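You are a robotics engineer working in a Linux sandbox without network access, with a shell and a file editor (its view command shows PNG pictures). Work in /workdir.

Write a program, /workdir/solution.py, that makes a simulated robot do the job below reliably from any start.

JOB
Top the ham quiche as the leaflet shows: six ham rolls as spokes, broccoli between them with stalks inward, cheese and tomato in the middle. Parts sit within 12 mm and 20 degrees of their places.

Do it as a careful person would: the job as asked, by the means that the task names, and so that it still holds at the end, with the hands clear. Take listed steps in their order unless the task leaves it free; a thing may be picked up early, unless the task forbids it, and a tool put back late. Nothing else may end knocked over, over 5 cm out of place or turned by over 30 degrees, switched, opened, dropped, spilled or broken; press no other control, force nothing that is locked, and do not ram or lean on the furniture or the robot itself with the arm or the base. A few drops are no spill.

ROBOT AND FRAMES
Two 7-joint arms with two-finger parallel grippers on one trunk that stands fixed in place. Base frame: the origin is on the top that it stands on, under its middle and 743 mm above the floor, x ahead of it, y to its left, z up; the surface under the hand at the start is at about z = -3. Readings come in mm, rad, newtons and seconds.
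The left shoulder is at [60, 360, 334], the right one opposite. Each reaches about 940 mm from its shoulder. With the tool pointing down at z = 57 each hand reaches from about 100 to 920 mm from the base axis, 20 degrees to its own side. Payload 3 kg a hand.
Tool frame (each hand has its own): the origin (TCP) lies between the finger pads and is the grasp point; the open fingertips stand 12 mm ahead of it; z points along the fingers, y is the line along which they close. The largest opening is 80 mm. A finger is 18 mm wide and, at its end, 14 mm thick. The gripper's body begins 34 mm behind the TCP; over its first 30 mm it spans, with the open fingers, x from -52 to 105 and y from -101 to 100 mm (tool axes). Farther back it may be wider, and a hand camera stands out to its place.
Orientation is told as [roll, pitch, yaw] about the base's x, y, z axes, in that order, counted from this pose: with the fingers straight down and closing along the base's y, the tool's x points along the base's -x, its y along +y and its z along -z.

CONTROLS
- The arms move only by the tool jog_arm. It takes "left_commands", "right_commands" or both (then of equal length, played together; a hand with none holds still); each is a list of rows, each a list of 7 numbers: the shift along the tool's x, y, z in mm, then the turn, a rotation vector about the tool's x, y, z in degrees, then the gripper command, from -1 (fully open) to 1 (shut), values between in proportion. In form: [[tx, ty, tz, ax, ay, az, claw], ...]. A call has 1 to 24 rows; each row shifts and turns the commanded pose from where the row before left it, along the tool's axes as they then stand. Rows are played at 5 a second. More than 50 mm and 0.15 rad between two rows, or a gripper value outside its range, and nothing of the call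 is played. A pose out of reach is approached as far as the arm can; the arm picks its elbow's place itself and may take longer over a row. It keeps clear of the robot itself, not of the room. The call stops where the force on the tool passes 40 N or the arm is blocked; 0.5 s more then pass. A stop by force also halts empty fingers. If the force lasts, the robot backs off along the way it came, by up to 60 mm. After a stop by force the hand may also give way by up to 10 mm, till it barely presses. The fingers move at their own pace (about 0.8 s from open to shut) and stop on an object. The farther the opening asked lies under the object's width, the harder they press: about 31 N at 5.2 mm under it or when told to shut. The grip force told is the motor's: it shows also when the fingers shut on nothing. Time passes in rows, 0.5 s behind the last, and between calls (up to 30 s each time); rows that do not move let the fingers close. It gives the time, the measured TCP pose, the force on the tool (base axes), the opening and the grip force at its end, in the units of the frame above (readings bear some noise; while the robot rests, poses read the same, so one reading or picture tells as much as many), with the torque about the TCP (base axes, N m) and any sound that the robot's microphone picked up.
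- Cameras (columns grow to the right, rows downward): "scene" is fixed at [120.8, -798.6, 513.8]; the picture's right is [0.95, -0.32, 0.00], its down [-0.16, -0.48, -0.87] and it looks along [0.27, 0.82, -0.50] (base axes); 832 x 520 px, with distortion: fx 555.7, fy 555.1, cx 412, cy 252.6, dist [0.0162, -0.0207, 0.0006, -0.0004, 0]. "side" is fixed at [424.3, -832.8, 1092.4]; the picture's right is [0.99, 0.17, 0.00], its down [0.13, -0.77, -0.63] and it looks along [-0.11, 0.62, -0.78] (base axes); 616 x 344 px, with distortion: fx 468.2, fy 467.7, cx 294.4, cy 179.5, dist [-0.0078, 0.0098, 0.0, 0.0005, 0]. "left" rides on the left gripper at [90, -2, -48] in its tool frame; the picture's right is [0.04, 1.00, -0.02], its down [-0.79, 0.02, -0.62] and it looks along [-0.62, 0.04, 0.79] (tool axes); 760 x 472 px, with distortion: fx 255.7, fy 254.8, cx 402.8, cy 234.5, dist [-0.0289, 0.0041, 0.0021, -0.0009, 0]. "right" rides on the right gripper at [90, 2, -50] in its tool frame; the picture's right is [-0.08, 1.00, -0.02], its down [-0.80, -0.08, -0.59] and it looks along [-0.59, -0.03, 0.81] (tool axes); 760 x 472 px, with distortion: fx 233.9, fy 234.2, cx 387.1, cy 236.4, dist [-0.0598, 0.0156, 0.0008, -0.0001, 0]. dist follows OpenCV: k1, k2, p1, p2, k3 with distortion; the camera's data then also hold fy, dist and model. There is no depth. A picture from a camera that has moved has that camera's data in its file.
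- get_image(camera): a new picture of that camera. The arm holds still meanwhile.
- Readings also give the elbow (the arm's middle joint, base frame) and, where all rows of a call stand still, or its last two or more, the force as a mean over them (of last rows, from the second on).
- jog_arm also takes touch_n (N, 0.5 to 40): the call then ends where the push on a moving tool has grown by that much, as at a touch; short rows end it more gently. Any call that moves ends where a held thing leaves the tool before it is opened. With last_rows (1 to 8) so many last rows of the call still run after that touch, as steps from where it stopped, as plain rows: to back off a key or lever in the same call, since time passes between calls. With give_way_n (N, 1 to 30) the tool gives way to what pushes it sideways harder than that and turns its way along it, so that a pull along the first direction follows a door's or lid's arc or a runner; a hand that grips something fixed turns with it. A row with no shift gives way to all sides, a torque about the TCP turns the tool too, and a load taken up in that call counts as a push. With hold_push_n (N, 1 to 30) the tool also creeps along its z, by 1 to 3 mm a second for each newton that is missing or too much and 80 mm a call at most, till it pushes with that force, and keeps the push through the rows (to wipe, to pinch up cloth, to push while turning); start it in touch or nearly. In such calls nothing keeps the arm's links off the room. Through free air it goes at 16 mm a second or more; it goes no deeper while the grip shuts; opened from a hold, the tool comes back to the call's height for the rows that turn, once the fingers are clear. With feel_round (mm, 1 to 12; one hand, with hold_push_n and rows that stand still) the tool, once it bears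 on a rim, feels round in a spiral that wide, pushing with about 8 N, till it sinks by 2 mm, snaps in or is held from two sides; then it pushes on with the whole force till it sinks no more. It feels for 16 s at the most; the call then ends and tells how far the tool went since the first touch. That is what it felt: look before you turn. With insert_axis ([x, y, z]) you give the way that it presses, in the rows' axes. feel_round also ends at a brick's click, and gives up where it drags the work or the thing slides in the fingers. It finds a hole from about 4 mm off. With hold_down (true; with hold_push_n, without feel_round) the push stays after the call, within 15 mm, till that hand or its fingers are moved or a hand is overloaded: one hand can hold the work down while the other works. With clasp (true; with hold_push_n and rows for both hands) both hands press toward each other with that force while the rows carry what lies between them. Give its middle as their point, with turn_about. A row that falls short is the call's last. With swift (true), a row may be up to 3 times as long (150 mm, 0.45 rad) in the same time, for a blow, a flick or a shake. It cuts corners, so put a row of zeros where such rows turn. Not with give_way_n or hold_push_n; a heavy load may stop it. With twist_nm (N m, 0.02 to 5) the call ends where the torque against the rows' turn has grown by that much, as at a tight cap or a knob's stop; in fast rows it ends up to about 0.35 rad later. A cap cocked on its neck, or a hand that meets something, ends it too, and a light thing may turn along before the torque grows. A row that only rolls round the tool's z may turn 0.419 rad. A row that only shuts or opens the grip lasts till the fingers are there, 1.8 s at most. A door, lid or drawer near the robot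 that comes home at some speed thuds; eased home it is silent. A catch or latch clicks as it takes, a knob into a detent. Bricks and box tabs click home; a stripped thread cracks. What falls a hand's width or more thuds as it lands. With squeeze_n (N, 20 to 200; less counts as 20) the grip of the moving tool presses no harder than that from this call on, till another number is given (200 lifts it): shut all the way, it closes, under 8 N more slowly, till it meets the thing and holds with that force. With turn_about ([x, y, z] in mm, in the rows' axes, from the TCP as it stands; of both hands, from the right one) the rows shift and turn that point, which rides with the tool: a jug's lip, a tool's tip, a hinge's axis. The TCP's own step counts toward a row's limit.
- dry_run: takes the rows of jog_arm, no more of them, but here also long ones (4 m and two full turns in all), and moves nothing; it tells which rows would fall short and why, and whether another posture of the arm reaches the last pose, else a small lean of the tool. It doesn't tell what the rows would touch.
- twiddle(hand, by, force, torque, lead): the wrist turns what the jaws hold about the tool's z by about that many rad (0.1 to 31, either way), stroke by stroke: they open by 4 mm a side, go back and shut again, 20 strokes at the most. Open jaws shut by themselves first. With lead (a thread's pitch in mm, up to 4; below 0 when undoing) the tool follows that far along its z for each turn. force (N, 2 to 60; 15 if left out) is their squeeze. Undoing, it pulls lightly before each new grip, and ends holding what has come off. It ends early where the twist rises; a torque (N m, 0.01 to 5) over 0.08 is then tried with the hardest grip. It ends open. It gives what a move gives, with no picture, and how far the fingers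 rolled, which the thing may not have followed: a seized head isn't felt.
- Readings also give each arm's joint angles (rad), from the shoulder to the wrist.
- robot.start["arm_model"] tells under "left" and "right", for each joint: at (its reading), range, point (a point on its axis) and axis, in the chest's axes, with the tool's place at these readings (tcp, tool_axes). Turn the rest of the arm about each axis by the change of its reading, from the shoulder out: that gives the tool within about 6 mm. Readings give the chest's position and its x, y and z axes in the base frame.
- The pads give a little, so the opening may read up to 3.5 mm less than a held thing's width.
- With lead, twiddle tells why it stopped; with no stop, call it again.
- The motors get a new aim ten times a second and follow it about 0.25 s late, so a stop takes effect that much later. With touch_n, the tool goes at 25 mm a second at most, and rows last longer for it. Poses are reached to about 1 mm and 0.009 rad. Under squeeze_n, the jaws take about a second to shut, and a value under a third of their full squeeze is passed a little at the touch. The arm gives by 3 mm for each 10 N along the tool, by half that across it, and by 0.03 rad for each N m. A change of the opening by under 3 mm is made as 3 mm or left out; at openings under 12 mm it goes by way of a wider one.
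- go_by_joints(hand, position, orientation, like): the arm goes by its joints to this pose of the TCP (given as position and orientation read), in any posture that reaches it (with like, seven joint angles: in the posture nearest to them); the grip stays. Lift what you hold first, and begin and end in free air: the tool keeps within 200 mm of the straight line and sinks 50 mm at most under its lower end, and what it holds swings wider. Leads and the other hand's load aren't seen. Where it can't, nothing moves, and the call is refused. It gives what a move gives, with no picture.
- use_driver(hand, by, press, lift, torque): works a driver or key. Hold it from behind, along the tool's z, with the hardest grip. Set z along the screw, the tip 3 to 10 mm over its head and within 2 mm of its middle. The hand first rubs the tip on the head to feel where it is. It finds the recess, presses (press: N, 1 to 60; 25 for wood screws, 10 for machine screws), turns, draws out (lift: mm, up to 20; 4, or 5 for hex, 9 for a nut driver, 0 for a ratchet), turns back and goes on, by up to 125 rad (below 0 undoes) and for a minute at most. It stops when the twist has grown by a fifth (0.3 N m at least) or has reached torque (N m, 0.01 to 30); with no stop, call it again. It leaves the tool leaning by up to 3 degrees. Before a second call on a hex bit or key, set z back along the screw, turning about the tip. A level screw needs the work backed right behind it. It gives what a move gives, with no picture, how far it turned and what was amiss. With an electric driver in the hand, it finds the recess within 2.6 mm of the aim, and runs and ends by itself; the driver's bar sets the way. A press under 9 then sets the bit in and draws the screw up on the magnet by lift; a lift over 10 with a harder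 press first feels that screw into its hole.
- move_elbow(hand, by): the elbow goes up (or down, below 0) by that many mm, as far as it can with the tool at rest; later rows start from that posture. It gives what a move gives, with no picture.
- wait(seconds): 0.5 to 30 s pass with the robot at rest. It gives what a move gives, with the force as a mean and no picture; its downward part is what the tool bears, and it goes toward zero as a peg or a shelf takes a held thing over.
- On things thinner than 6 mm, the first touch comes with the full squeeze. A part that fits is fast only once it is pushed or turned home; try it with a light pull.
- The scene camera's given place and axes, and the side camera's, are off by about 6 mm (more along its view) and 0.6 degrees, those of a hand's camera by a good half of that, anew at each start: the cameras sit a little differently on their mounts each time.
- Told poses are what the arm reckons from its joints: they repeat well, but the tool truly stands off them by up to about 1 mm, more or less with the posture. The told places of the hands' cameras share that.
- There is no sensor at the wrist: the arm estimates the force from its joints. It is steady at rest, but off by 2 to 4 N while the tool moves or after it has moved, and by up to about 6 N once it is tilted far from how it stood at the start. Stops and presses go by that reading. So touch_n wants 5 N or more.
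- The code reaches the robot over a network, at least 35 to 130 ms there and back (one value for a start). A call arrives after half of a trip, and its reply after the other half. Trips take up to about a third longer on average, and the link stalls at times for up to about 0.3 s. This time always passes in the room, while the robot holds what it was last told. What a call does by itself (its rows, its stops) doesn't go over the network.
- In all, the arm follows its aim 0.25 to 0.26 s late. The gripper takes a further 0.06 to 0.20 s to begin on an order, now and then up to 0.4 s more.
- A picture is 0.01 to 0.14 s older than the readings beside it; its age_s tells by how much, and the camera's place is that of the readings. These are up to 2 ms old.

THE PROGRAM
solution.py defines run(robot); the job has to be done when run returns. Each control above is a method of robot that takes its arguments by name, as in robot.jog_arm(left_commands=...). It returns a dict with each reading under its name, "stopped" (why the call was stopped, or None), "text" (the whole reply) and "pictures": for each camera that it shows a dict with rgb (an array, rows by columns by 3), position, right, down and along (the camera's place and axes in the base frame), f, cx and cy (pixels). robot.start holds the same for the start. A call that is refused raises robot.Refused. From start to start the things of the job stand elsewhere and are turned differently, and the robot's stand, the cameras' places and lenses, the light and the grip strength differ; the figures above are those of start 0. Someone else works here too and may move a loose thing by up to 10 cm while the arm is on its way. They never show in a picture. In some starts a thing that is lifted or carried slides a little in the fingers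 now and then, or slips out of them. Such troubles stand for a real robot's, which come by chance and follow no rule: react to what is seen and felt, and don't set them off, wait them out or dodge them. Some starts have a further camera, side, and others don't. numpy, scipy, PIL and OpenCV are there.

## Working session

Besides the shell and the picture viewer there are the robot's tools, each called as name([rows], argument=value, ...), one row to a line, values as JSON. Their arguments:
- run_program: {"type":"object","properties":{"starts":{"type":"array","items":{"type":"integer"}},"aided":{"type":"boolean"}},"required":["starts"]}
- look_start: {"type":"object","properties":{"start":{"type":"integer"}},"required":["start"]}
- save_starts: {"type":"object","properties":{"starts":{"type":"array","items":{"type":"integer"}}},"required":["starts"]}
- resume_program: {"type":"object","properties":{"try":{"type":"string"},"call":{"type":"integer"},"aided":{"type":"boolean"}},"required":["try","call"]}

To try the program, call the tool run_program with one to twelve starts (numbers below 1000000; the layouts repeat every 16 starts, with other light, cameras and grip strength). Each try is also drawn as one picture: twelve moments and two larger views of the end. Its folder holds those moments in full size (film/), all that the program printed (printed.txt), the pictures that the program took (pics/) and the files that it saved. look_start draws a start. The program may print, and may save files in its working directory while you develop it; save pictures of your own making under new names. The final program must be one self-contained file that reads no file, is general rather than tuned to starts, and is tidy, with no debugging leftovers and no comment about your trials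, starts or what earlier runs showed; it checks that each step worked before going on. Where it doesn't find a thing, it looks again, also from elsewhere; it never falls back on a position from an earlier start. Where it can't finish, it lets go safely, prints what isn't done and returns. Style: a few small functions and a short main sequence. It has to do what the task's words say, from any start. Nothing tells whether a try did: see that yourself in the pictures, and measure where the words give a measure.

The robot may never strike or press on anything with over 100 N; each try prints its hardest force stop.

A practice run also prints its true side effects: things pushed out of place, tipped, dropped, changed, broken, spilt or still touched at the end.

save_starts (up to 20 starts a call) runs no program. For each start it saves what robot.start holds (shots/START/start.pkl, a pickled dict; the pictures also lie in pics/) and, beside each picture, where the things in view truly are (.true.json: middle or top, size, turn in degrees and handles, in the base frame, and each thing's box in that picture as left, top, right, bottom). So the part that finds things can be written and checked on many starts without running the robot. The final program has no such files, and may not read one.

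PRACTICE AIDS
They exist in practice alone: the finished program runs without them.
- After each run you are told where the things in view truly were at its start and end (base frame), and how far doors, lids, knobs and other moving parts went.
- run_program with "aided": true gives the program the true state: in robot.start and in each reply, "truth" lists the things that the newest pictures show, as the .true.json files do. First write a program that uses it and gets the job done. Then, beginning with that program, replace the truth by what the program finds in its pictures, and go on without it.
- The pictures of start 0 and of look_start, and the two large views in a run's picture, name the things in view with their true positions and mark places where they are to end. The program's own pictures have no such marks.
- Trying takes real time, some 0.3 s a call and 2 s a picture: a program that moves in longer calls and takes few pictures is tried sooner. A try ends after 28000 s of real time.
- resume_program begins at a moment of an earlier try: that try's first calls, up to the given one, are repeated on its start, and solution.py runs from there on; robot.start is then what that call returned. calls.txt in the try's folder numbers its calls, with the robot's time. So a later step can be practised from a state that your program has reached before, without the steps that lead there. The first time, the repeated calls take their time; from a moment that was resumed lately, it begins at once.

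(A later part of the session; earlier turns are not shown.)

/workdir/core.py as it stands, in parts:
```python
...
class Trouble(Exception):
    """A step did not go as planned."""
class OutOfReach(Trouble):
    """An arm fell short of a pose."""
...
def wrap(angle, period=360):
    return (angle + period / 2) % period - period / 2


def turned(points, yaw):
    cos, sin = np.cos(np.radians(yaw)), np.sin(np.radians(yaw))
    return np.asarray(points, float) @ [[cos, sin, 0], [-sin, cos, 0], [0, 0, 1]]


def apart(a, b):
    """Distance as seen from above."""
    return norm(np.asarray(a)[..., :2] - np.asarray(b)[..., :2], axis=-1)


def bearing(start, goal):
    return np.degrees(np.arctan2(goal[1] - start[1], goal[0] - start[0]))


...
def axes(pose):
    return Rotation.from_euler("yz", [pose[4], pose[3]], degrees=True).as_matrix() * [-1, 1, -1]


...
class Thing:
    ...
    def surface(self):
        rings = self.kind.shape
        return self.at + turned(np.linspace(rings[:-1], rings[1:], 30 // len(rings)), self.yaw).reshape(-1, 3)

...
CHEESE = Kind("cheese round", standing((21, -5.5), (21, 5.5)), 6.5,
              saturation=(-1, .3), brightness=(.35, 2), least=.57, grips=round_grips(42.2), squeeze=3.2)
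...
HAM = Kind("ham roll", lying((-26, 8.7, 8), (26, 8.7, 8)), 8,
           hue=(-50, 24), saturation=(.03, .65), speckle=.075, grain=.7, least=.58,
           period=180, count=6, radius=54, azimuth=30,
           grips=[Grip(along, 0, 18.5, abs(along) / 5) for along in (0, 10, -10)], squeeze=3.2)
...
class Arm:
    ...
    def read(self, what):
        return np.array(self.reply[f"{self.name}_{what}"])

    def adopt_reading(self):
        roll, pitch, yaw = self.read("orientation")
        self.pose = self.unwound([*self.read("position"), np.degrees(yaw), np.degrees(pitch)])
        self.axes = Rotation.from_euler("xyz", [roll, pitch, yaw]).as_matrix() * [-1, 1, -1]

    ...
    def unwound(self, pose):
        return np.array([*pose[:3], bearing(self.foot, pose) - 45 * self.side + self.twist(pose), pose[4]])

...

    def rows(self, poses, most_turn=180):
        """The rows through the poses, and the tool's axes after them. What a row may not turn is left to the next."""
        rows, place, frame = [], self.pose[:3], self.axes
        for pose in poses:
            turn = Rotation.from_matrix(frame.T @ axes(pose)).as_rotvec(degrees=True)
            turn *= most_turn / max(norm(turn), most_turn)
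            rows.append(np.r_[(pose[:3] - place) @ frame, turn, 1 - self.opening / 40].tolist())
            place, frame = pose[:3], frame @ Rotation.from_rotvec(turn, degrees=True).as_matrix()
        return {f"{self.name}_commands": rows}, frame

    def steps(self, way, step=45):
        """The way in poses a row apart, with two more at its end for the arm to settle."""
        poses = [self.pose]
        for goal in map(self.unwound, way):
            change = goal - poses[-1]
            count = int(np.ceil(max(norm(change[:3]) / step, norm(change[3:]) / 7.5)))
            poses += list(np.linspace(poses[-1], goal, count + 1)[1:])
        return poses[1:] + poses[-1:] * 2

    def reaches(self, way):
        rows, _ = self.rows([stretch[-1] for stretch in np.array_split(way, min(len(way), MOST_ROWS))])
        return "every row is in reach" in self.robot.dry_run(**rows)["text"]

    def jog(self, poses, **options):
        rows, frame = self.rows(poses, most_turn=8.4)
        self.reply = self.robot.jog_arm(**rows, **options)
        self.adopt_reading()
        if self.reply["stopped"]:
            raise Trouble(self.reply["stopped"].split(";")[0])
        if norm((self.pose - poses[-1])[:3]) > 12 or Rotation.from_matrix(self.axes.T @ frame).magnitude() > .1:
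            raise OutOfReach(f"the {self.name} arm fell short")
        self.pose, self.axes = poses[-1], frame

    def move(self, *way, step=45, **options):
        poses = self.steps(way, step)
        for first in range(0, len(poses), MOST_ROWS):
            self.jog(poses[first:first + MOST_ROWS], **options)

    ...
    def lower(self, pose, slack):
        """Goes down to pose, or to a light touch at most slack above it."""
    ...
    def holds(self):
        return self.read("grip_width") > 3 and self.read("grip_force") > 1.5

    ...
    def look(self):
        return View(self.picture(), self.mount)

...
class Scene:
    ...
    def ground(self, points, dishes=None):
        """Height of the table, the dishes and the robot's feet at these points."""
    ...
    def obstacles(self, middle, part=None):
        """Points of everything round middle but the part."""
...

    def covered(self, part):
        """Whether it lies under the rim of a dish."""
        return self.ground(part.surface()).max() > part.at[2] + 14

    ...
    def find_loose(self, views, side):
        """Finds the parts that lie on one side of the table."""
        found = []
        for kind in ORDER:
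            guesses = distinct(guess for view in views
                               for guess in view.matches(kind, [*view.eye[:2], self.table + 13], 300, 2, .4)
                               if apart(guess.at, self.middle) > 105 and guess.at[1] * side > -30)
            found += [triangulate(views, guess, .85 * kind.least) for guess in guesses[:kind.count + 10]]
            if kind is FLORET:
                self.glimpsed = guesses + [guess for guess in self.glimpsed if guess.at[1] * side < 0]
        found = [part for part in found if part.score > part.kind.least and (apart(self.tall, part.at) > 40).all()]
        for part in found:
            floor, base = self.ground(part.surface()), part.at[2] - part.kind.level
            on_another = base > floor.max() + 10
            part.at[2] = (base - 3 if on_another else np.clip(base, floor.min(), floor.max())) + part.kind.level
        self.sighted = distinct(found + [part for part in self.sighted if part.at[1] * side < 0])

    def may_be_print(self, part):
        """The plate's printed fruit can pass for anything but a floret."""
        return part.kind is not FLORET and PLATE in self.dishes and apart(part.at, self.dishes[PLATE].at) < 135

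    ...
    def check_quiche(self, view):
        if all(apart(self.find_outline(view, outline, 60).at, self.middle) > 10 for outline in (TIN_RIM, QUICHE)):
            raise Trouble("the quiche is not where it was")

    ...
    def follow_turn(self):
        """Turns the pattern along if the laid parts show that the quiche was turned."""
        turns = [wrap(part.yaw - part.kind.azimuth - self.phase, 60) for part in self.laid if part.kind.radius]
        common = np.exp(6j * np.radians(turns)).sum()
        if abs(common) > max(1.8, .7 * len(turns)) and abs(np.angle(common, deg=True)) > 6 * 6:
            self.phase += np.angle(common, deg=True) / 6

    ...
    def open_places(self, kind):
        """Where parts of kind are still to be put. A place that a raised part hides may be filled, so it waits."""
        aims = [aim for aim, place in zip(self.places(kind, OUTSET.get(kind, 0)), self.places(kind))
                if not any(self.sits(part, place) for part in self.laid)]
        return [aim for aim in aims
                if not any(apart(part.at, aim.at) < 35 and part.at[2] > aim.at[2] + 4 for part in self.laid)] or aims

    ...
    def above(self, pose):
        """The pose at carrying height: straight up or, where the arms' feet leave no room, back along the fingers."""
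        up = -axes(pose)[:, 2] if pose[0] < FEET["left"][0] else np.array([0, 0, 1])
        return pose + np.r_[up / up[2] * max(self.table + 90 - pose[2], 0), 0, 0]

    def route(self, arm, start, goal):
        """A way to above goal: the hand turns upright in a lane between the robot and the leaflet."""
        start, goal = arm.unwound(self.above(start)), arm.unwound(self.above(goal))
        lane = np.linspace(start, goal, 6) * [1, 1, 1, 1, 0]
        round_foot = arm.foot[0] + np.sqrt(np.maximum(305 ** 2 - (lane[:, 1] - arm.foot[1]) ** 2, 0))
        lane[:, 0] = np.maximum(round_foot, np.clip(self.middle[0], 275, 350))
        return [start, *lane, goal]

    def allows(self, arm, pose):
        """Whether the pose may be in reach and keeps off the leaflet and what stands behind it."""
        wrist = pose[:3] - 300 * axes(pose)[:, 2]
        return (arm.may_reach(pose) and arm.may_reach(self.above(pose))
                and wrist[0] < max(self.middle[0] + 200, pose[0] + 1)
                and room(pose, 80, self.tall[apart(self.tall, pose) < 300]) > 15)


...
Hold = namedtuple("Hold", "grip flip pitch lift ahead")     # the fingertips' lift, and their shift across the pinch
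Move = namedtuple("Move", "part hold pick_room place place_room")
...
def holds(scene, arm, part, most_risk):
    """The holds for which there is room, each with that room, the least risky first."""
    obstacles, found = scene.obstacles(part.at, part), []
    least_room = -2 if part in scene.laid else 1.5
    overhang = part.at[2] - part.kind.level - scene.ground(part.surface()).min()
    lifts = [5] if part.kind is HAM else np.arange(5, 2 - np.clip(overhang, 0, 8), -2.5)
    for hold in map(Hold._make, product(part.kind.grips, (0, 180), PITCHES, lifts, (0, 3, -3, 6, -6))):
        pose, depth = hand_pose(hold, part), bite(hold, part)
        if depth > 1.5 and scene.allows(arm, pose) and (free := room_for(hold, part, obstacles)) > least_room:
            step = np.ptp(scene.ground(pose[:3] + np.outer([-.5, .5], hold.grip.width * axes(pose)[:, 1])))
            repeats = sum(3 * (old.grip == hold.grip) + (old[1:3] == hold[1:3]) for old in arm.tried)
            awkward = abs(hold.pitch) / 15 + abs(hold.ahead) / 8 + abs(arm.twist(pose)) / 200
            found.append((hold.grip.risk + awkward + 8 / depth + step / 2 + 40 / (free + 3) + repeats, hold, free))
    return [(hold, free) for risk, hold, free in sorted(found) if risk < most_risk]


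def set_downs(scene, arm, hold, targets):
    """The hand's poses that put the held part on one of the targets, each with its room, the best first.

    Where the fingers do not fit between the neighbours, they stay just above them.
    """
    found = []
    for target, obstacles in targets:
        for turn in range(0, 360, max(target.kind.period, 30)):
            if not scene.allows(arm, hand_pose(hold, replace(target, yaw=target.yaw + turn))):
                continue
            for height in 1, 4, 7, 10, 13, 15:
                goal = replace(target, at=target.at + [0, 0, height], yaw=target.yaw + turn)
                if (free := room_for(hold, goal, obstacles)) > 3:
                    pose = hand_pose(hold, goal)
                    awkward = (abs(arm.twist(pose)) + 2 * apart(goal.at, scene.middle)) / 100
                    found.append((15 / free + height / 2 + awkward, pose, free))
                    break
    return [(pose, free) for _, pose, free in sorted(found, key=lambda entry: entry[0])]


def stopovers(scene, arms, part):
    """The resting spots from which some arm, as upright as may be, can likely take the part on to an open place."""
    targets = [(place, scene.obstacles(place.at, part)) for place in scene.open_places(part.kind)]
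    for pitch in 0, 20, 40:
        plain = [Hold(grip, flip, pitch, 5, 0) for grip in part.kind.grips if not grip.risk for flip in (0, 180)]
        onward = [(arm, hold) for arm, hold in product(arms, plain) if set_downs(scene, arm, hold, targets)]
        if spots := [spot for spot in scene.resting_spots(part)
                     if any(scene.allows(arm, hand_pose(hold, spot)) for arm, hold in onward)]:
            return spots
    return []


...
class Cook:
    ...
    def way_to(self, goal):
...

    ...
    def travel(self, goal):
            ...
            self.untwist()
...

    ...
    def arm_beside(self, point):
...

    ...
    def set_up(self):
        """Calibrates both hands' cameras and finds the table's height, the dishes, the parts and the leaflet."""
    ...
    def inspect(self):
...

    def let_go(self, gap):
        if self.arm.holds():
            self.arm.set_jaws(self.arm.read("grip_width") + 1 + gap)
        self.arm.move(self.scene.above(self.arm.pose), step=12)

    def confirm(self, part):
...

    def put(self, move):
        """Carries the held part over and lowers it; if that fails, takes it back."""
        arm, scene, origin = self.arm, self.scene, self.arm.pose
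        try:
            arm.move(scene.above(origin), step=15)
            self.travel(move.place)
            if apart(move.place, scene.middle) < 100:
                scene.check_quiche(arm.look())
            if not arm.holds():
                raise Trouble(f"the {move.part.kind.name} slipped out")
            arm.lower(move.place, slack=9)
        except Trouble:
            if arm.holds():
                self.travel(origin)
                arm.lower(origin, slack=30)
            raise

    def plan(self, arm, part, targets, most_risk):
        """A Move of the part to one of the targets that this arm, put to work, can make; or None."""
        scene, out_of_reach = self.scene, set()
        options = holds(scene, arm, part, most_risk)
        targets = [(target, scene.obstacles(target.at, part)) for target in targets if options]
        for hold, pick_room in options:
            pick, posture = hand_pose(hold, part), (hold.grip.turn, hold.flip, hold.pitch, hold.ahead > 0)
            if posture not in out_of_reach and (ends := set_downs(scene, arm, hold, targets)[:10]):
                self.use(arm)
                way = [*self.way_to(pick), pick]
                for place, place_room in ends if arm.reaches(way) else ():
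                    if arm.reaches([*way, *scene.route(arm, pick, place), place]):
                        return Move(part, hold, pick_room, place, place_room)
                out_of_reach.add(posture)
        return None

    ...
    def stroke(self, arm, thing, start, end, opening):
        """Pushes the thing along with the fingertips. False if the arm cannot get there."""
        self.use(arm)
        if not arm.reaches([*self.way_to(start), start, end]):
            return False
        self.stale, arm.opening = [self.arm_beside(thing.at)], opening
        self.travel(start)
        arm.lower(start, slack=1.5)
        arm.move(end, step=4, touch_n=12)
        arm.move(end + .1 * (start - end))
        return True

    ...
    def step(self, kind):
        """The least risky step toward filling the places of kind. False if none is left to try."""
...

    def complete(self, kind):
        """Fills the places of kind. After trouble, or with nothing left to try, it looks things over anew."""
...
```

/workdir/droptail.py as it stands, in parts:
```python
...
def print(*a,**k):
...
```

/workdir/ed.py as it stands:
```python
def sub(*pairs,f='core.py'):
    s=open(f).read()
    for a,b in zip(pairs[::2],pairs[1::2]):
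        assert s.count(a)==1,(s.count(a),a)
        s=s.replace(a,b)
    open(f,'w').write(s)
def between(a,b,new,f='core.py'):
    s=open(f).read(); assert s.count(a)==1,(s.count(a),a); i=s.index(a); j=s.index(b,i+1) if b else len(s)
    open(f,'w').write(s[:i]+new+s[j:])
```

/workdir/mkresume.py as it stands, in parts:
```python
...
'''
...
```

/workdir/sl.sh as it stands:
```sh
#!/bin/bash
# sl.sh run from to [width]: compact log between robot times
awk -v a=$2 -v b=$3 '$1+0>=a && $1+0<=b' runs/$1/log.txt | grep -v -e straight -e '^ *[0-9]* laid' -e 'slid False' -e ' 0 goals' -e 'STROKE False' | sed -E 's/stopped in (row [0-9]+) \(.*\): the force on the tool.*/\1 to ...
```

```bash
cd /workdir && python3 - <<'E'
from ed import *
between('''    def rows(self, poses, most_turn=180):''','''    def steps(self, way, step=45):''','''    def rows(self, poses, most_shift=np.inf, most_turn=np.inf):
        """The rows through the poses, and the tool's axes after them. What a row may not do is left to the next."""
        rows, place, frame = [], self.pose[:3], self.axes
        for pose in poses:
            shift = capped((pose[:3] - place) @ frame, most_shift)
            turn = capped(Rotation.from_matrix(frame.T @ axes(pose)).as_rotvec(degrees=True), most_turn)
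            rows.append(np.r_[shift, turn, 1 - self.opening / 40].tolist())
            place, frame = place + frame @ shift, frame @ Rotation.from_rotvec(turn, degrees=True).as_matrix()
        return {f"{self.name}_commands": rows}, frame

''')
between('''    def jog(self, poses, **options):''','''    def move(self, *way''','''    def jog(self, poses, **options):
        rows, frame = self.rows(poses, 49, 8.4)
        self.reply = self.robot.jog_arm(**rows, **options)
        self.adopt_reading()
        if self.reply["stopped"]:
            raise Trouble(self.reply["stopped"].split(";")[0])
        if norm((self.pose - poses[-1])[:3]) > 12 or Rotation.from_matrix(self.axes.T @ frame).magnitude() > .1:
            raise OutOfReach(f"the {self.name} arm fell short")
        if "out of reach" not in self.reply["text"]:
            self.pose, self.axes = poses[-1], frame     # the next rows start from here, though the arm may lag

''')
sub('''def bearing(start, goal):''','''def capped(vector, length):
    return vector / max(norm(vector) / length, 1)


def bearing(start, goal):''',
'''        turns = [wrap(part.yaw - part.kind.azimuth - self.phase, 60) for part in self.laid if part.kind.radius]
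''','''        turns = [wrap(bearing(self.middle, part.at) - part.kind.azimuth - self.phase, 60)
                 for part in self.laid if part.kind.radius]
''',
'''            on_another = base > floor.max() + 10
            part.at[2] = (base - 3 if on_another else np.clip(base, floor.min(), floor.max())) + part.kind.level
''','''XX''',
'''            floor, base = self.ground(part.surface()), part.at[2] - part.kind.level
XX''','''            part.at[2] = self.footing(part) + part.kind.level
''',
'''    def may_be_print(self, part):''','''    def footing(self, part):
        """The height of what the part lies on: another part, or the ground nearest to where it seems to be."""
        floor, under, seen = self.ground(part.surface()), self.ground(part.at), part.at[2] - part.kind.level
        if seen > floor.max() + 10:
            return seen - 3
        return np.clip(seen, under if seen > under - 5 else floor.min(), floor.max())

    def may_be_print(self, part):''',
'''if depth > 1.5 and scene''','''if depth > 1.3 and scene''',
'''    def covered(self, part):''','''    def sites(self, targets, part):
        """Each of the part's targets with the obstacles round it."""
        return [(target, self.obstacles(target.at, part)) for target in targets]

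    def covered(self, part):''',
'''def set_downs(scene, arm, hold, targets):
    """The hand's poses that put the held part on one of the targets,''','''def set_downs(scene, arm, hold, sites):
    """The hand's poses that put the held part on one of the sites,''',
'''    for target, obstacles in targets:''','''    for target, obstacles in sites:''',
'''    targets = [(place, scene.obstacles(place.at, part)) for place in scene.open_places(part.kind)]
''','''    sites = scene.sites(scene.open_places(part.kind), part)
''',
'''if set_downs(scene, arm, hold, targets)]''','''if set_downs(scene, arm, hold, sites)]''',
'''        targets = [(target, scene.obstacles(target.at, part)) for target in targets if options]
''','''        sites = scene.sites(targets, part) if options else []
''',
'''set_downs(scene, arm, hold, targets)[:10]''','''set_downs(scene, arm, hold, sites)[:10]''',
'''    def let_go(self, gap):''','''    def rise(self):
        """Lifts the hand gently; where the robot itself is in the way, slantwise away from it."""
        arm = self.arm
        try:
            arm.move(self.scene.above(arm.pose), step=13)
        except OutOfReach:
            away = turned([30, 0, 0], bearing(self.arm_beside(arm.pose).foot, arm.pose))
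            arm.move(self.scene.above(arm.pose) + np.r_[away, 0, 0], step=13)

    def let_go(self, gap):''',
'''        self.arm.move(self.scene.above(self.arm.pose), step=12)
''','''        self.rise()
''')
between('''    def put(self, move):''','''    def plan(self, arm''','''    def put(self, move):
        """Carries the held part over and lowers it; if that fails, sets it aside."""
        arm, scene, origin = self.arm, self.scene, self.arm.pose
        try:
            self.rise()
            self.travel(move.place)
            if apart(move.place, scene.middle) < 100:
                scene.check_quiche(arm.look())
            if not arm.holds():
                raise Trouble(f"the {move.part.kind.name} slipped out")
            arm.lower(move.place, slack=9)
        except Trouble:
            if arm.holds():
                self.set_aside(move, origin)
            raise

    def set_aside(self, move, origin):
        """Lowers the held part onto a free spot of its dish, or else to where it came from."""
        arm, scene = self.arm, self.scene
        ends = set_downs(scene, arm, move.hold, scene.sites(stopovers(scene, self.arms, move.part), move.part))
        rest = next((pose for pose, _ in ends[:10] if arm.reaches(arm.steps([*self.way_to(pose), pose]))), origin)
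        self.stale = [self.arm_beside(rest)]
        self.travel(rest)
        arm.lower(rest, slack=30)

''')
E
awk 'length>120' core.py; python3 off.py 052_start250:122; cat > solution.py <<'E'
import numpy as np
def run(robot):
    r=robot.start; g=1-48.6/40
    print(r['right_position'],r['right_orientation'],r['right_wrist_force'],r['right_joint angles'],r['right_elbow'])
    for i in range(7):
        r=robot.jog_arm(right_commands=[[0,0,2,0,0,0,g]]*2,touch_n=7); print(r['right_position'],r['right_orientation'],r['right_wrist_force'],r['right_torque'],r['right_joint angles'],r['stopped'],'out of reach' in r['text'])
        if r['stopped']: break
    for c in 'right','scene': robot.get_image(camera=c)
E
```

```text
052_start250 122  MOVE right c [ 410. -514.   11.] 0 (0, 60) (0, 0, np.float64(5.0), 0) room 30.0 bite 1.4 [321 -99  42  90   0] True dry 2 1s
```

resume_program(try="052_start245", call=469)

```text
start 245: the program ran to its end; ended at 497 s after 6 calls; force stops 0; side effects: goat cheese is still touched; picture: runs/054_start245/film.png
truly, at the start (base frame, mm): ham quiche middle [272.0, 147.0, 19.0], turned -123.0 degrees; broccoli floret middle [313.0, 499.0, 8.0], turned -68.0 degrees; broccoli floret middle [265.0, 434.0, 8.0], turned 45.0 degrees; broccoli floret middle [270.0, 385.0, 8.0], turned 16.0 degrees; broccoli floret middle [388.0, 480.0, 8.0], turned 106.0 degrees; broccoli floret middle [376.0, 400.0, 8.0], turned 88.0 degrees; broccoli floret middle [336.0, 363.0, 8.0], turned -172.0 degrees; ham roll middle [127.0, -57.0, 13.0], turned -25.0 degrees; ham roll middle [120.0, -104.0, 13.0], turned -15.0 degrees; ham roll middle [90.0, -153.0, 13.0], turned -10.0 degrees; ham roll middle [211.0, -51.0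, 13.0], turned 157.0 degrees; ham roll middle [209.0, -106.0, 13.0], turned 10.0 degrees; ham roll middle [184.0, -168.0, 13.0], turned 50.0 degrees; goat cheese round middle [10.0, -243.0, 8.0], turned -159.0 degrees; cherry tomato half middle [58.0, -72.0, 10.0], turned -63.0 degrees; quiche leaflet middle [498.0, 68.0, 128.0], turned -104.0 degrees
truly, at the end (base frame, mm): ham quiche middle [272.0, 147.0, 19.0], turned -123.0 degrees; broccoli floret middle [313.0, 499.0, 8.0], turned -68.0 degrees; broccoli floret middle [265.0, 434.0, 8.0], turned 45.0 degrees; broccoli floret middle [270.0, 385.0, 8.0], turned 16.0 degrees; broccoli floret middle [388.0, 480.0, 8.0], turned 106.0 degrees; broccoli floret middle [376.0, 400.0, 8.0], turned 88.0 degrees; broccoli floret middle [336.0, 363.0, 8.0], turned -172.0 degrees; ham roll middle [166.0, -68.0, 13.0], turned -24.0 degrees; ham roll middle [160.0, -114.0, 13.0], turned -15.0 degrees; ham roll middle [130.0, -164.0, 13.0], turned -9.0 degrees; ham roll middle [250.0, -60.0, 13.0], turned 157.0 degrees; ham roll middle [249.0, -116.0, 13.0], turned 11.0 degrees; ham roll middle [224.0, -178.0, 13.0], turned 50.0 degrees; goat cheese round middle [44.0, -178.0, 2.0], turned -157.0 degrees; cherry tomato half middle [63.0, -73.0, 4.0], turned -57.0 degrees; ham board middle [187.0, -154.0, 0.0], turned -104.0 degrees
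truly, parts that move: window handle turns from 0 (shut) to 90 (open) degrees: 0 at the start, 0 to 0 on the way, 0 at the end
[20.6, -220.7, 30.5] [-0.003, 0.925, 1.309] [0.4, 2.5, 1.5] [0.578, 0.483, 0.784, 2.859, -0.271, 0.897, 0.436] [195.1, -203.0, 585.8]
[19.7, -223.9, 27.6] [-0.003, 0.925, 1.309] [-0.1, 2.5, 0.1] [0.0, 0.02, 0.14] [0.586, 0.494, 0.768, 2.864, -0.283, 0.885, 0.445] None False
[18.5, -227.2, 25.4] [-0.003, 0.925, 1.309] [1.4, 3.4, 1.2] [0.1, 0.14, -0.04] [0.595, 0.501, 0.757, 2.871, -0.291, 0.871, 0.45] None False
[17.6, -230.0, 22.8] [-0.003, 0.923, 1.309] [0.5, 2.3, 1.1] [0.09, 0.1, 0.13] [0.604, 0.511, 0.744, 2.875, -0.302, 0.857, 0.457] None False
[17.3, -231.0, 22.1] [-0.004, 0.915, 1.309] [-0.4, 1.6, 0.8] [0.08, -0.18, 0.24] [0.606, 0.508, 0.742, 2.882, -0.307, 0.843, 0.459] stopped in row 2 (right hand): the force on the tool changed by as much as was asked; the commanded pose now lies on the row's line, as far along as the tool got False
```

```bash
cd /workdir; cat > body_c.py <<'E'
def top_quiche(cook):
    cook.set_up(); print(cook.complete(CHEESE))
E
cat > body_h.py <<'E'
def top_quiche(cook):
    cook.set_up(); cook.step(HAM); cook.inspect()
E
python3 mkresume.py 052_start249 395; python3 mkresume.py 052_start245 293 body_c.py
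```

```text
resume at call 380
resume at call 253
```

resume_program(try="052_start245", call=253)

```text
start 245: the program ran to its end; ended at 549 s after 179 calls; force stops 0; side effects: none; picture: runs/055_start245/film.png
truly, at the start (base frame, mm): ham quiche middle [272.0, 147.0, 19.0], turned -123.0 degrees; broccoli floret middle [313.0, 499.0, 8.0], turned -68.0 degrees; broccoli floret middle [265.0, 434.0, 8.0], turned 45.0 degrees; broccoli floret middle [270.0, 385.0, 8.0], turned 16.0 degrees; broccoli floret middle [388.0, 480.0, 8.0], turned 106.0 degrees; broccoli floret middle [376.0, 400.0, 8.0], turned 88.0 degrees; broccoli floret middle [336.0, 363.0, 8.0], turned -172.0 degrees; ham roll middle [127.0, -57.0, 13.0], turned -25.0 degrees; ham roll middle [120.0, -104.0, 13.0], turned -15.0 degrees; ham roll middle [90.0, -153.0, 13.0], turned -10.0 degrees; ham roll middle [211.0, -51.0, 13.0], turned 157.0 degrees; ham roll middle [209.0, -106.0, 13.0], turned 10.0 degrees; ham roll middle [184.0, -168.0, 13.0], turned 50.0 degrees; goat cheese round middle [10.0, -243.0, 8.0], turned -159.0 degrees; cherry tomato half middle [58.0, -72.0, 10.0], turned -63.0 degrees; quiche leaflet middle [498.0, 68.0, 128.0], turned -104.0 degrees
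truly, at the end (base frame, mm): ham quiche middle [272.0, 147.0, 19.0], turned -123.0 degrees; broccoli floret middle [313.0, 499.0, 8.0], turned -68.0 degrees; broccoli floret middle [265.0, 434.0, 8.0], turned 45.0 degrees; broccoli floret middle [270.0, 385.0, 8.0], turned 16.0 degrees; broccoli floret middle [388.0, 480.0, 8.0], turned 106.0 degrees; broccoli floret middle [376.0, 400.0, 8.0], turned 88.0 degrees; broccoli floret middle [336.0, 363.0, 8.0], turned -172.0 degrees; ham roll middle [166.0, -68.0, 13.0], turned -24.0 degrees; ham roll middle [160.0, -114.0, 13.0], turned -15.0 degrees; ham roll middle [130.0, -164.0, 13.0], turned -9.0 degrees; ham roll middle [250.0, -60.0, 13.0], turned 157.0 degrees; ham roll middle [249.0, -116.0, 13.0], turned 11.0 degrees; ham roll middle [224.0, -178.0, 13.0], turned 50.0 degrees; goat cheese round middle [273.0, 148.0, 28.0], turned 25.0 degrees; cherry tomato half middle [63.0, -73.0, 4.0], turned -57.0 degrees; quiche leaflet middle [498.0, 68.0, 128.0], turned -104.0 degrees
truly, parts that move: window handle turns from 0 (shut) to 90 (open) degrees: 0 at the start, 0 to 0 on the way, 0 at the end
cheese round: the right arm fell short; looking again
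cheese round: the cheese round is not where it was; looking again
True
The quiche is topped.
```

```bash
cd /workdir && ./sl.sh 055_start245 0 2000 200 | grep -v ' plan ' | head -30; python3 mkresume.py 052_start249 395 body_h.py
```

```text
  327 41 right c[12.6,-244.3,1.7]0(0.91) (0,75) (0,48,2.5,3) room 6.4 -> [272,150,40,105,48] room 5.9
  338   low [13.4,-242.1,12.8,75,48] F [-0.5,0.6,1.7] w 49 0
  339   grip 39 40.9 4.9
  342 UNTWIST right [33,-166,85,75,48] holds [0.6,0.1,0.9,2.8,0.1,1.1,0.2] [272,150,85,105,48] short: row 21 (row 21: the arm would meet the other arm; short by 0 mm and 0.07 rad; no clear posture rea
  356  right arm fell short ([272,150,85,105,48],[272,150,86,105,41],[0.72,0.88,0.71,1.62,-0.78,1.61,-0.1],'right hand out of reach,approached as far as the arm can: row 24 (row 24: the arm would meet
  368 TROUBLE in jog row 17 touch
  368   low [157.2,-211.8,23.8,75,48] F [-0.6,1.7,1.9] w 40.9 5.4
  405 loose -1 B[186.6,-154.6,0.2]76(0.77) c[155.9,-216.2,11.7]0(0.88) h[250,-60.1,13.2]156(0.88) h[165.7,-68.7,13.2]156(0.87) h[249.2,-116.8,13.2]12(0.87) h[129.5,-165.2,13.2]171(0.85) h[159.3,-115.1
  435 105 left c[155.9,-216.2,11.7]0(0.88) (0,75) (180,0,2.5,0) room 15.3 -> [273,147,38,255,0] room 29.6
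  440  cheese round is not where it was 
  473 loose -1 B[186.7,-154.7,0.2]76(0.77) c[221,-246.6,11.7]0(0.85) h[249.9,-60.1,13.2]156(0.87) h[165.6,-68.8,13.2]156(0.87) h[249.2,-117,13.2]12(0.87) h[159.2,-115.2,13.2]165(0.84) h[129.3,-165.3,1
  509 159 left c[221,-246.6,11.7]0(0.85) (0,90) (0,0,2.5,0) room 23 -> [273,147,38,270,0] room 29.6
  525   low [221.1,-245.2,20.3,90,0] F [1.7,-1.5,1.8] w 56.6 0.1
  526   grip 39 41.2 7.8
  540   low [273.1,146.8,37.8,270,0] F [1.3,-1.3,2.8] w 41.2 8.2
  549 END real 305s cpu 43s
resume at call 380
```

resume_program(try="052_start249", call=380)

```text
start 249: the program ran to its end; ended at 583 s after 10 calls; force stops 0; side effects: none; picture: runs/056_start249/film.png
truly, at the start (base frame, mm): ham quiche middle [362.0, 74.0, 23.0], turned -89.0 degrees; broccoli floret middle [404.0, 526.0, 8.0], turned -177.0 degrees; broccoli floret middle [329.0, 388.0, 12.0], turned 20.0 degrees; broccoli floret middle [349.0, 345.0, 12.0], turned 163.0 degrees; broccoli floret middle [391.0, 443.0, 12.0], turned 56.0 degrees; broccoli floret middle [432.0, 387.0, 12.0], turned 94.0 degrees; broccoli floret middle [414.0, 324.0, 12.0], turned -107.0 degrees; ham roll middle [222.0, -105.0, 17.0], turned -14.0 degrees; ham roll middle [224.0, -156.0, 17.0], turned -26.0 degrees; ham roll middle [180.0, -195.0, 17.0], turned 157.0 degrees; ham roll middle [317.0, -121.0, 17.0], turned -18.0 degrees; ham roll middle [304.0, -176.0, 17.0], turned 24.0 degrees; ham roll middle [299.0, -222.0, 17.0], turned 161.0 degrees; goat cheese round middle [286.0, -310.0, 16.0], turned 42.0 degrees; cherry tomato half middle [237.0, -241.0, 17.0], turned -174.0 degrees; quiche leaflet middle [586.0, -1.0, 132.0], turned -105.0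 degrees
truly, at the end (base frame, mm): ham quiche middle [362.0, 74.0, 23.0], turned -89.0 degrees; broccoli floret middle [424.0, 74.0, 34.0], turned 0.0 degrees; broccoli floret middle [394.0, 21.0, 34.0], turned -69.0 degrees; broccoli floret middle [329.0, 128.0, 34.0], turned 120.0 degrees; broccoli floret middle [300.0, 74.0, 34.0], turned 178.0 degrees; broccoli floret middle [393.0, 130.0, 34.0], turned 59.0 degrees; broccoli floret middle [329.0, 20.0, 34.0], turned -119.0 degrees; ham roll middle [222.0, -105.0, 17.0], turned -14.0 degrees; ham roll middle [361.0, 19.0, 33.0], turned 90.0 degrees; ham roll middle [180.0, -195.0, 17.0], turned 157.0 degrees; ham roll middle [317.0, -121.0, 17.0], turned -18.0 degrees; ham roll middle [304.0, -176.0, 17.0], turned 24.0 degrees; ham roll middle [299.0, -222.0, 17.0], turned 161.0 degrees; goat cheese round middle [361.0, 73.0, 32.0], turned 162.0 degrees; cherry tomato half middle [237.0, -241.0, 17.0], turned -174.0 degrees; ham board middle [252.0, -192.0, 4.0], turned -101.0 degrees
Not done: the left arm fell short
```

```bash
cd /workdir && ./sl.sh 056_start249 0 2000 200 | grep -v ' plan ' | head -30
```

```text
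    0 5 left h[180,-195.2,16.6]157(0.84) (0,0) (180,0,5,3) room 26.2 -> [361,127,56,270,0] room 7
  582  left arm fell short ([183,-197,54,-24,0],[184,-198,89,-23,0],[1.3,0.46,0.05,2.14,-0.04,0.55,0.98],"left joints allow a turn about the tool's z of: [0,-0.873]")
  583 END real 9s cpu 1s
```

```bash
cd /workdir && python3 - <<'E'
from ed import *
sub('''    def allows(self, arm, pose):''','''    def approach(self, arm, start, goal):
        """The route, and on down to goal."""
        *way, above = self.route(arm, start, goal)
        return [*way, *np.linspace(above, arm.unwound(goal), 5)]

    def allows(self, arm, pose):''',
'''way = [*self.way_to(pick), pick]''','''way = scene.approach(arm, arm.pose, pick)''',
'''arm.reaches([*way, *scene.route(arm, pick, place), place])''','''arm.reaches(way + scene.approach(arm, pick, place))''',
'''[*self.way_to(start), start, end]''','''[*self.scene.approach(arm, arm.pose, start), end]''',
'''arm.reaches(arm.steps([*self.way_to(pose), pose]))), origin)''','''arm.reaches(scene.approach(arm, arm.pose, pose))), origin)''')
E
awk 'length>120' core.py; python3 mkresume.py 052_start249 395 body_h.py
```

```text
resume at call 380
```

resume_program(try="052_start249", call=380)

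```text
start 249: the program ran to its end; ended at 588 s after 11 calls; force stops 0; side effects: none; picture: runs/057_start249/film.png
truly, at the start (base frame, mm): ham quiche middle [362.0, 74.0, 23.0], turned -89.0 degrees; broccoli floret middle [404.0, 526.0, 8.0], turned -177.0 degrees; broccoli floret middle [329.0, 388.0, 12.0], turned 20.0 degrees; broccoli floret middle [349.0, 345.0, 12.0], turned 163.0 degrees; broccoli floret middle [391.0, 443.0, 12.0], turned 56.0 degrees; broccoli floret middle [432.0, 387.0, 12.0], turned 94.0 degrees; broccoli floret middle [414.0, 324.0, 12.0], turned -107.0 degrees; ham roll middle [222.0, -105.0, 17.0], turned -14.0 degrees; ham roll middle [224.0, -156.0, 17.0], turned -26.0 degrees; ham roll middle [180.0, -195.0, 17.0], turned 157.0 degrees; ham roll middle [317.0, -121.0, 17.0], turned -18.0 degrees; ham roll middle [304.0, -176.0, 17.0], turned 24.0 degrees; ham roll middle [299.0, -222.0, 17.0], turned 161.0 degrees; goat cheese round middle [286.0, -310.0, 16.0], turned 42.0 degrees; cherry tomato half middle [237.0, -241.0, 17.0], turned -174.0 degrees; quiche leaflet middle [586.0, -1.0, 132.0], turned -105.0 degrees
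truly, at the end (base frame, mm): ham quiche middle [362.0, 74.0, 23.0], turned -89.0 degrees; broccoli floret middle [424.0, 74.0, 34.0], turned 0.0 degrees; broccoli floret middle [394.0, 21.0, 34.0], turned -69.0 degrees; broccoli floret middle [329.0, 128.0, 34.0], turned 120.0 degrees; broccoli floret middle [300.0, 74.0, 34.0], turned 178.0 degrees; broccoli floret middle [393.0, 130.0, 34.0], turned 59.0 degrees; broccoli floret middle [329.0, 20.0, 34.0], turned -119.0 degrees; ham roll middle [222.0, -105.0, 17.0], turned -14.0 degrees; ham roll middle [361.0, 19.0, 33.0], turned 90.0 degrees; ham roll middle [180.0, -195.0, 17.0], turned 157.0 degrees; ham roll middle [317.0, -121.0, 17.0], turned -18.0 degrees; ham roll middle [304.0, -176.0, 17.0], turned 24.0 degrees; ham roll middle [299.0, -222.0, 17.0], turned 161.0 degrees; goat cheese round middle [361.0, 73.0, 32.0], turned 162.0 degrees; cherry tomato half middle [237.0, -241.0, 17.0], turned -174.0 degrees; ham board middle [252.0, -192.0, 4.0], turned -101.0 degrees
Not done: the left arm fell short
```

```bash
cd /workdir && ./sl.sh 057_start249 0 2000 200 | head -30
```

```text
    0 plan left h[180,-195.2,16.6]157(0.84) 5 targets risk 7.5 True 5 dry 0s 
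    0 5 left h[180,-195.2,16.6]157(0.84) (0,0) (180,0,5,3) room 26.2 -> [361,127,56,270,0] room 7
  586  left arm fell short ([182,-195,26,-24,0],[184,-198,54,-23,0],[1.3,0.54,0.05,2.12,-0.05,0.48,0.98],"left joints allow a turn about the tool's z of: [0,-0.873]")
  588 END real 14s cpu 1s
```

```bash
cd /workdir && cat > body_r.py <<'E'
def top_quiche(cook):
    cook.set_up(); cook.arm.opening=15.3; o=cook.arm.pose; cook.arm.move(o+[1,-2,1,0,0]); cook.rise(); print(cook.arm.pose,cook.arm.read('position'))
    part=min(cook.scene.loose,key=lambda p:apart(p.at,o)); cook.scene.sighted.remove(part)
    cook.set_aside(Move(part,Hold(HAM.grips[0],180,10,5,-3),0,0,0),o); cook.let_go(8)
E
python3 mkresume.py 052_start249 395 body_r.py
```

```text
resume at call 380
```

resume_program(try="052_start249", call=401)

```text
start 249: the program ran to its end; ended at 607 s after 10 calls; force stops 0; side effects: none; picture: runs/058_start249/film.png
truly, at the start (base frame, mm): ham quiche middle [362.0, 74.0, 23.0], turned -89.0 degrees; broccoli floret middle [404.0, 526.0, 8.0], turned -177.0 degrees; broccoli floret middle [329.0, 388.0, 12.0], turned 20.0 degrees; broccoli floret middle [349.0, 345.0, 12.0], turned 163.0 degrees; broccoli floret middle [391.0, 443.0, 12.0], turned 56.0 degrees; broccoli floret middle [432.0, 387.0, 12.0], turned 94.0 degrees; broccoli floret middle [414.0, 324.0, 12.0], turned -107.0 degrees; ham roll middle [222.0, -105.0, 17.0], turned -14.0 degrees; ham roll middle [224.0, -156.0, 17.0], turned -26.0 degrees; ham roll middle [180.0, -195.0, 17.0], turned 157.0 degrees; ham roll middle [317.0, -121.0, 17.0], turned -18.0 degrees; ham roll middle [304.0, -176.0, 17.0], turned 24.0 degrees; ham roll middle [299.0, -222.0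, 17.0], turned 161.0 degrees; goat cheese round middle [286.0, -310.0, 16.0], turned 42.0 degrees; cherry tomato half middle [237.0, -241.0, 17.0], turned -174.0 degrees; quiche leaflet middle [586.0, -1.0, 132.0], turned -105.0 degrees
truly, at the end (base frame, mm): ham quiche middle [362.0, 74.0, 23.0], turned -89.0 degrees; broccoli floret middle [424.0, 74.0, 34.0], turned 0.0 degrees; broccoli floret middle [394.0, 21.0, 34.0], turned -69.0 degrees; broccoli floret middle [329.0, 128.0, 34.0], turned 120.0 degrees; broccoli floret middle [300.0, 74.0, 34.0], turned 178.0 degrees; broccoli floret middle [393.0, 130.0, 34.0], turned 59.0 degrees; broccoli floret middle [329.0, 20.0, 34.0], turned -119.0 degrees; ham roll middle [222.0, -105.0, 17.0], turned -14.0 degrees; ham roll middle [361.0, 19.0, 33.0], turned 90.0 degrees; ham roll middle [220.0, -162.0, 17.0], turned 59.0 degrees; ham roll middle [317.0, -121.0, 17.0], turned -18.0 degrees; ham roll middle [304.0, -176.0, 17.0], turned 24.0 degrees; ham roll middle [299.0, -222.0, 17.0], turned 161.0 degrees; goat cheese round middle [361.0, 73.0, 32.0], turned 162.0 degrees; cherry tomato half middle [237.0, -241.0, 17.0], turned -174.0 degrees; ham board middle [252.0, -192.0, 4.0], turned -101.0 degrees
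[ 194.96304367 -169.83523524   88.6195468   -23.60586116   10.08405719] [ 195.2 -170.6   88.2]
The quiche is topped.
```

```bash
cd /workdir && ./sl.sh 058_start249 0 2000 200 | head -30
```

```text
  592  left arm fell short ([178,-196,89,-24,10],[178,-194,52,-24,10],[1.19,0.57,0.15,2.05,0.1,0.64,0.82],"left joints allow a turn about the tool's z of: [0,-0.873]")
  604   low [221.4,-159.8,28.6,240,10] F [-0.4,0,0] w 17.7 8.2
  607 END real 24s cpu 1s
```

```bash
cd /workdir && cat > tr.py <<'E'
# python3 tr.py <run prefix>: each trouble with the move before and after
import sys,glob,re
c=lambda l:re.sub(r'\.0\b','',re.sub(r' J \[.*|err \[[^]]*\] |MOVE call \d+ |; looking again|stopped in |\((left|right) hand\): the|PRINT','',l)).replace(', ',',').strip()
for f in sorted(glob.glob(f'runs/{sys.argv[1]}*/log.txt')):
    L=[l for l in open(f) if re.search('MOVE|TROUBLE|STROKE True|UNTW|LAG| low | grip ',l)]
    for i,l in enumerate(L):
        if 'TROUBLE' in l and not (i+1<len(L) and ' low ' in L[i+1] and 'changed by' in l):
            b=[m for m in L[:i] if 'MOVE' in m][-1:]; a=[m for m in L[i:] if 'MOVE' in m or 'STROKE' in m][:1]
            print(f[14:17],*[c(x).split(' ->')[0] for x in b],'|',c(l).replace('TROUBLE in ','')[:70],'|',*[c(x).split(') (')[0][:60] for x in a])
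E
python3 tr.py 052; cp core.py core_059.py; cat core.py devtail.py > solution.py
```

```text
240 165 right c[371.2,-354.4,13.5]0(0.86) (0,90) (0,0,2.5,0) room 30 | 174 jog row 11  force on the tool changed by as mu | 232 right c[309.4,-362.7,13.5]0(0.85
242 130 right c[274.5,-487.9,15.7]0(0.89) (0,135) (0,-15,2.5,3) room 28.4 | 176 pick the fingers got no proper hold of the cheese round | 241 right c[340.8,-477.4,15.7]0(0.89
242 1003 left t[210.4,-315.4,7.7]0(0.86) (0,15) (180,0,2.5,0) room 13.9 | 1018 jog the left arm fell short ([210,-312,3,-165,0],[211,-316,15,-16 |
244 220 right b[286.8,344.1,7.3]104(0.63) (5.5,0) (0,0,2.5,-3) room 13.4 | 228 pick the broccoli floret is not where it was | 295 left b[290.7,282,7.3]110(0.76
245 328 right c[12.6,-244.3,1.7]0(0.91) (0,75) (0,48,2.5,3) room 6.4 | 357 jog the right arm fell short ([272,150,85,105,48],[272,150,86,105, | 485 right c[14,-244.5,1.7]0(0.91
245 485 right c[14,-244.5,1.7]0(0.91) (0,75) (0,53,2.5,3) room 6.4 | 495 jog row 8  force on the tool passed its limit | 579 left c[44.1,-178.5,1.7]0(0.90
246 231 left b[313.2,353.5,4.5]283(0.66) (5.5,0) (0,30,2.5,0) room 13.3 | 245 pick the fingers got no proper hold of the broccoli floret | 326 right b[340.1,300.6,4.5]289(0.78
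248 290 left b[335.6,125.9,12.6]261(0.69) (5.5,10) (0,20,5,-3) room 2.9 | 308 pick the fingers got no proper hold of the broccoli floret | 377 right b[164.6,246.8,7.1]68(0.65
249 576 left h[180,-195.2,16.6]157(0.84) (0,0) (180,10,5,-3) room 26.2 | 591 jog the left arm fell short ([179,-196,89,-24,10],[178,-194,43,-24 | 665 left h[181.3,-196.5,16.6]157(0.84
249 576 left h[180,-195.2,16.6]157(0.84) (0,0) (180,10,5,-3) room 26.2 | 596 jog the left arm fell short ([179,-196,57,-24,10],[179,-196,89,-24 | 665 left h[181.3,-196.5,16.6]157(0.84
249 820 right h[317.5,-121.8,16.6]162(0.85) (0,0) (0,0,5,0) room 14.6 | 831 pick the ham roll is not where it was | 894 left h[226.7,-132.5,16.6]163(0.84
253 250 left b[277.7,252.4,12.1]350(0.78) (5.5,0) (0,20,2.5,0) room 8.8 | 263 pick the fingers got no proper hold of the broccoli floret | 334 right b[300.9,298.4,12.1]19(0.69
254 669 left h[245.5,-179.7,8.1]102(0.81) (0,0) (180,0,5,0) room 7.1 | 683 pick the fingers got no proper hold of the ham roll | 757 left h[228.1,-235.7,8.1]101(0.81
254 808 right h[333.3,-251.2,8.1]151(0.83) (0,0) (0,0,5,-6) room 30 | 822 jog row 1  force on the tool passed its limit | 884 right h[333.1,-251,8.1]150(0.84
254 1223 right t[154.5,-266.6,-1.4]0(0.81) (0,60) (0,48,2.5,3) room 10.8 | 1239 jog row 12  held thing left the tool | 1299 right t[322.6,-153.7,8.6]0(0.90
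263 183 right c[263.8,-536.4,10.6]0(0.79) (0,150) (180,10,2.5,-3) room 28.1 | 199 jog row 7  held thing left the tool | 263 right c[338.9,-486.9,10.6]0(0.89
```

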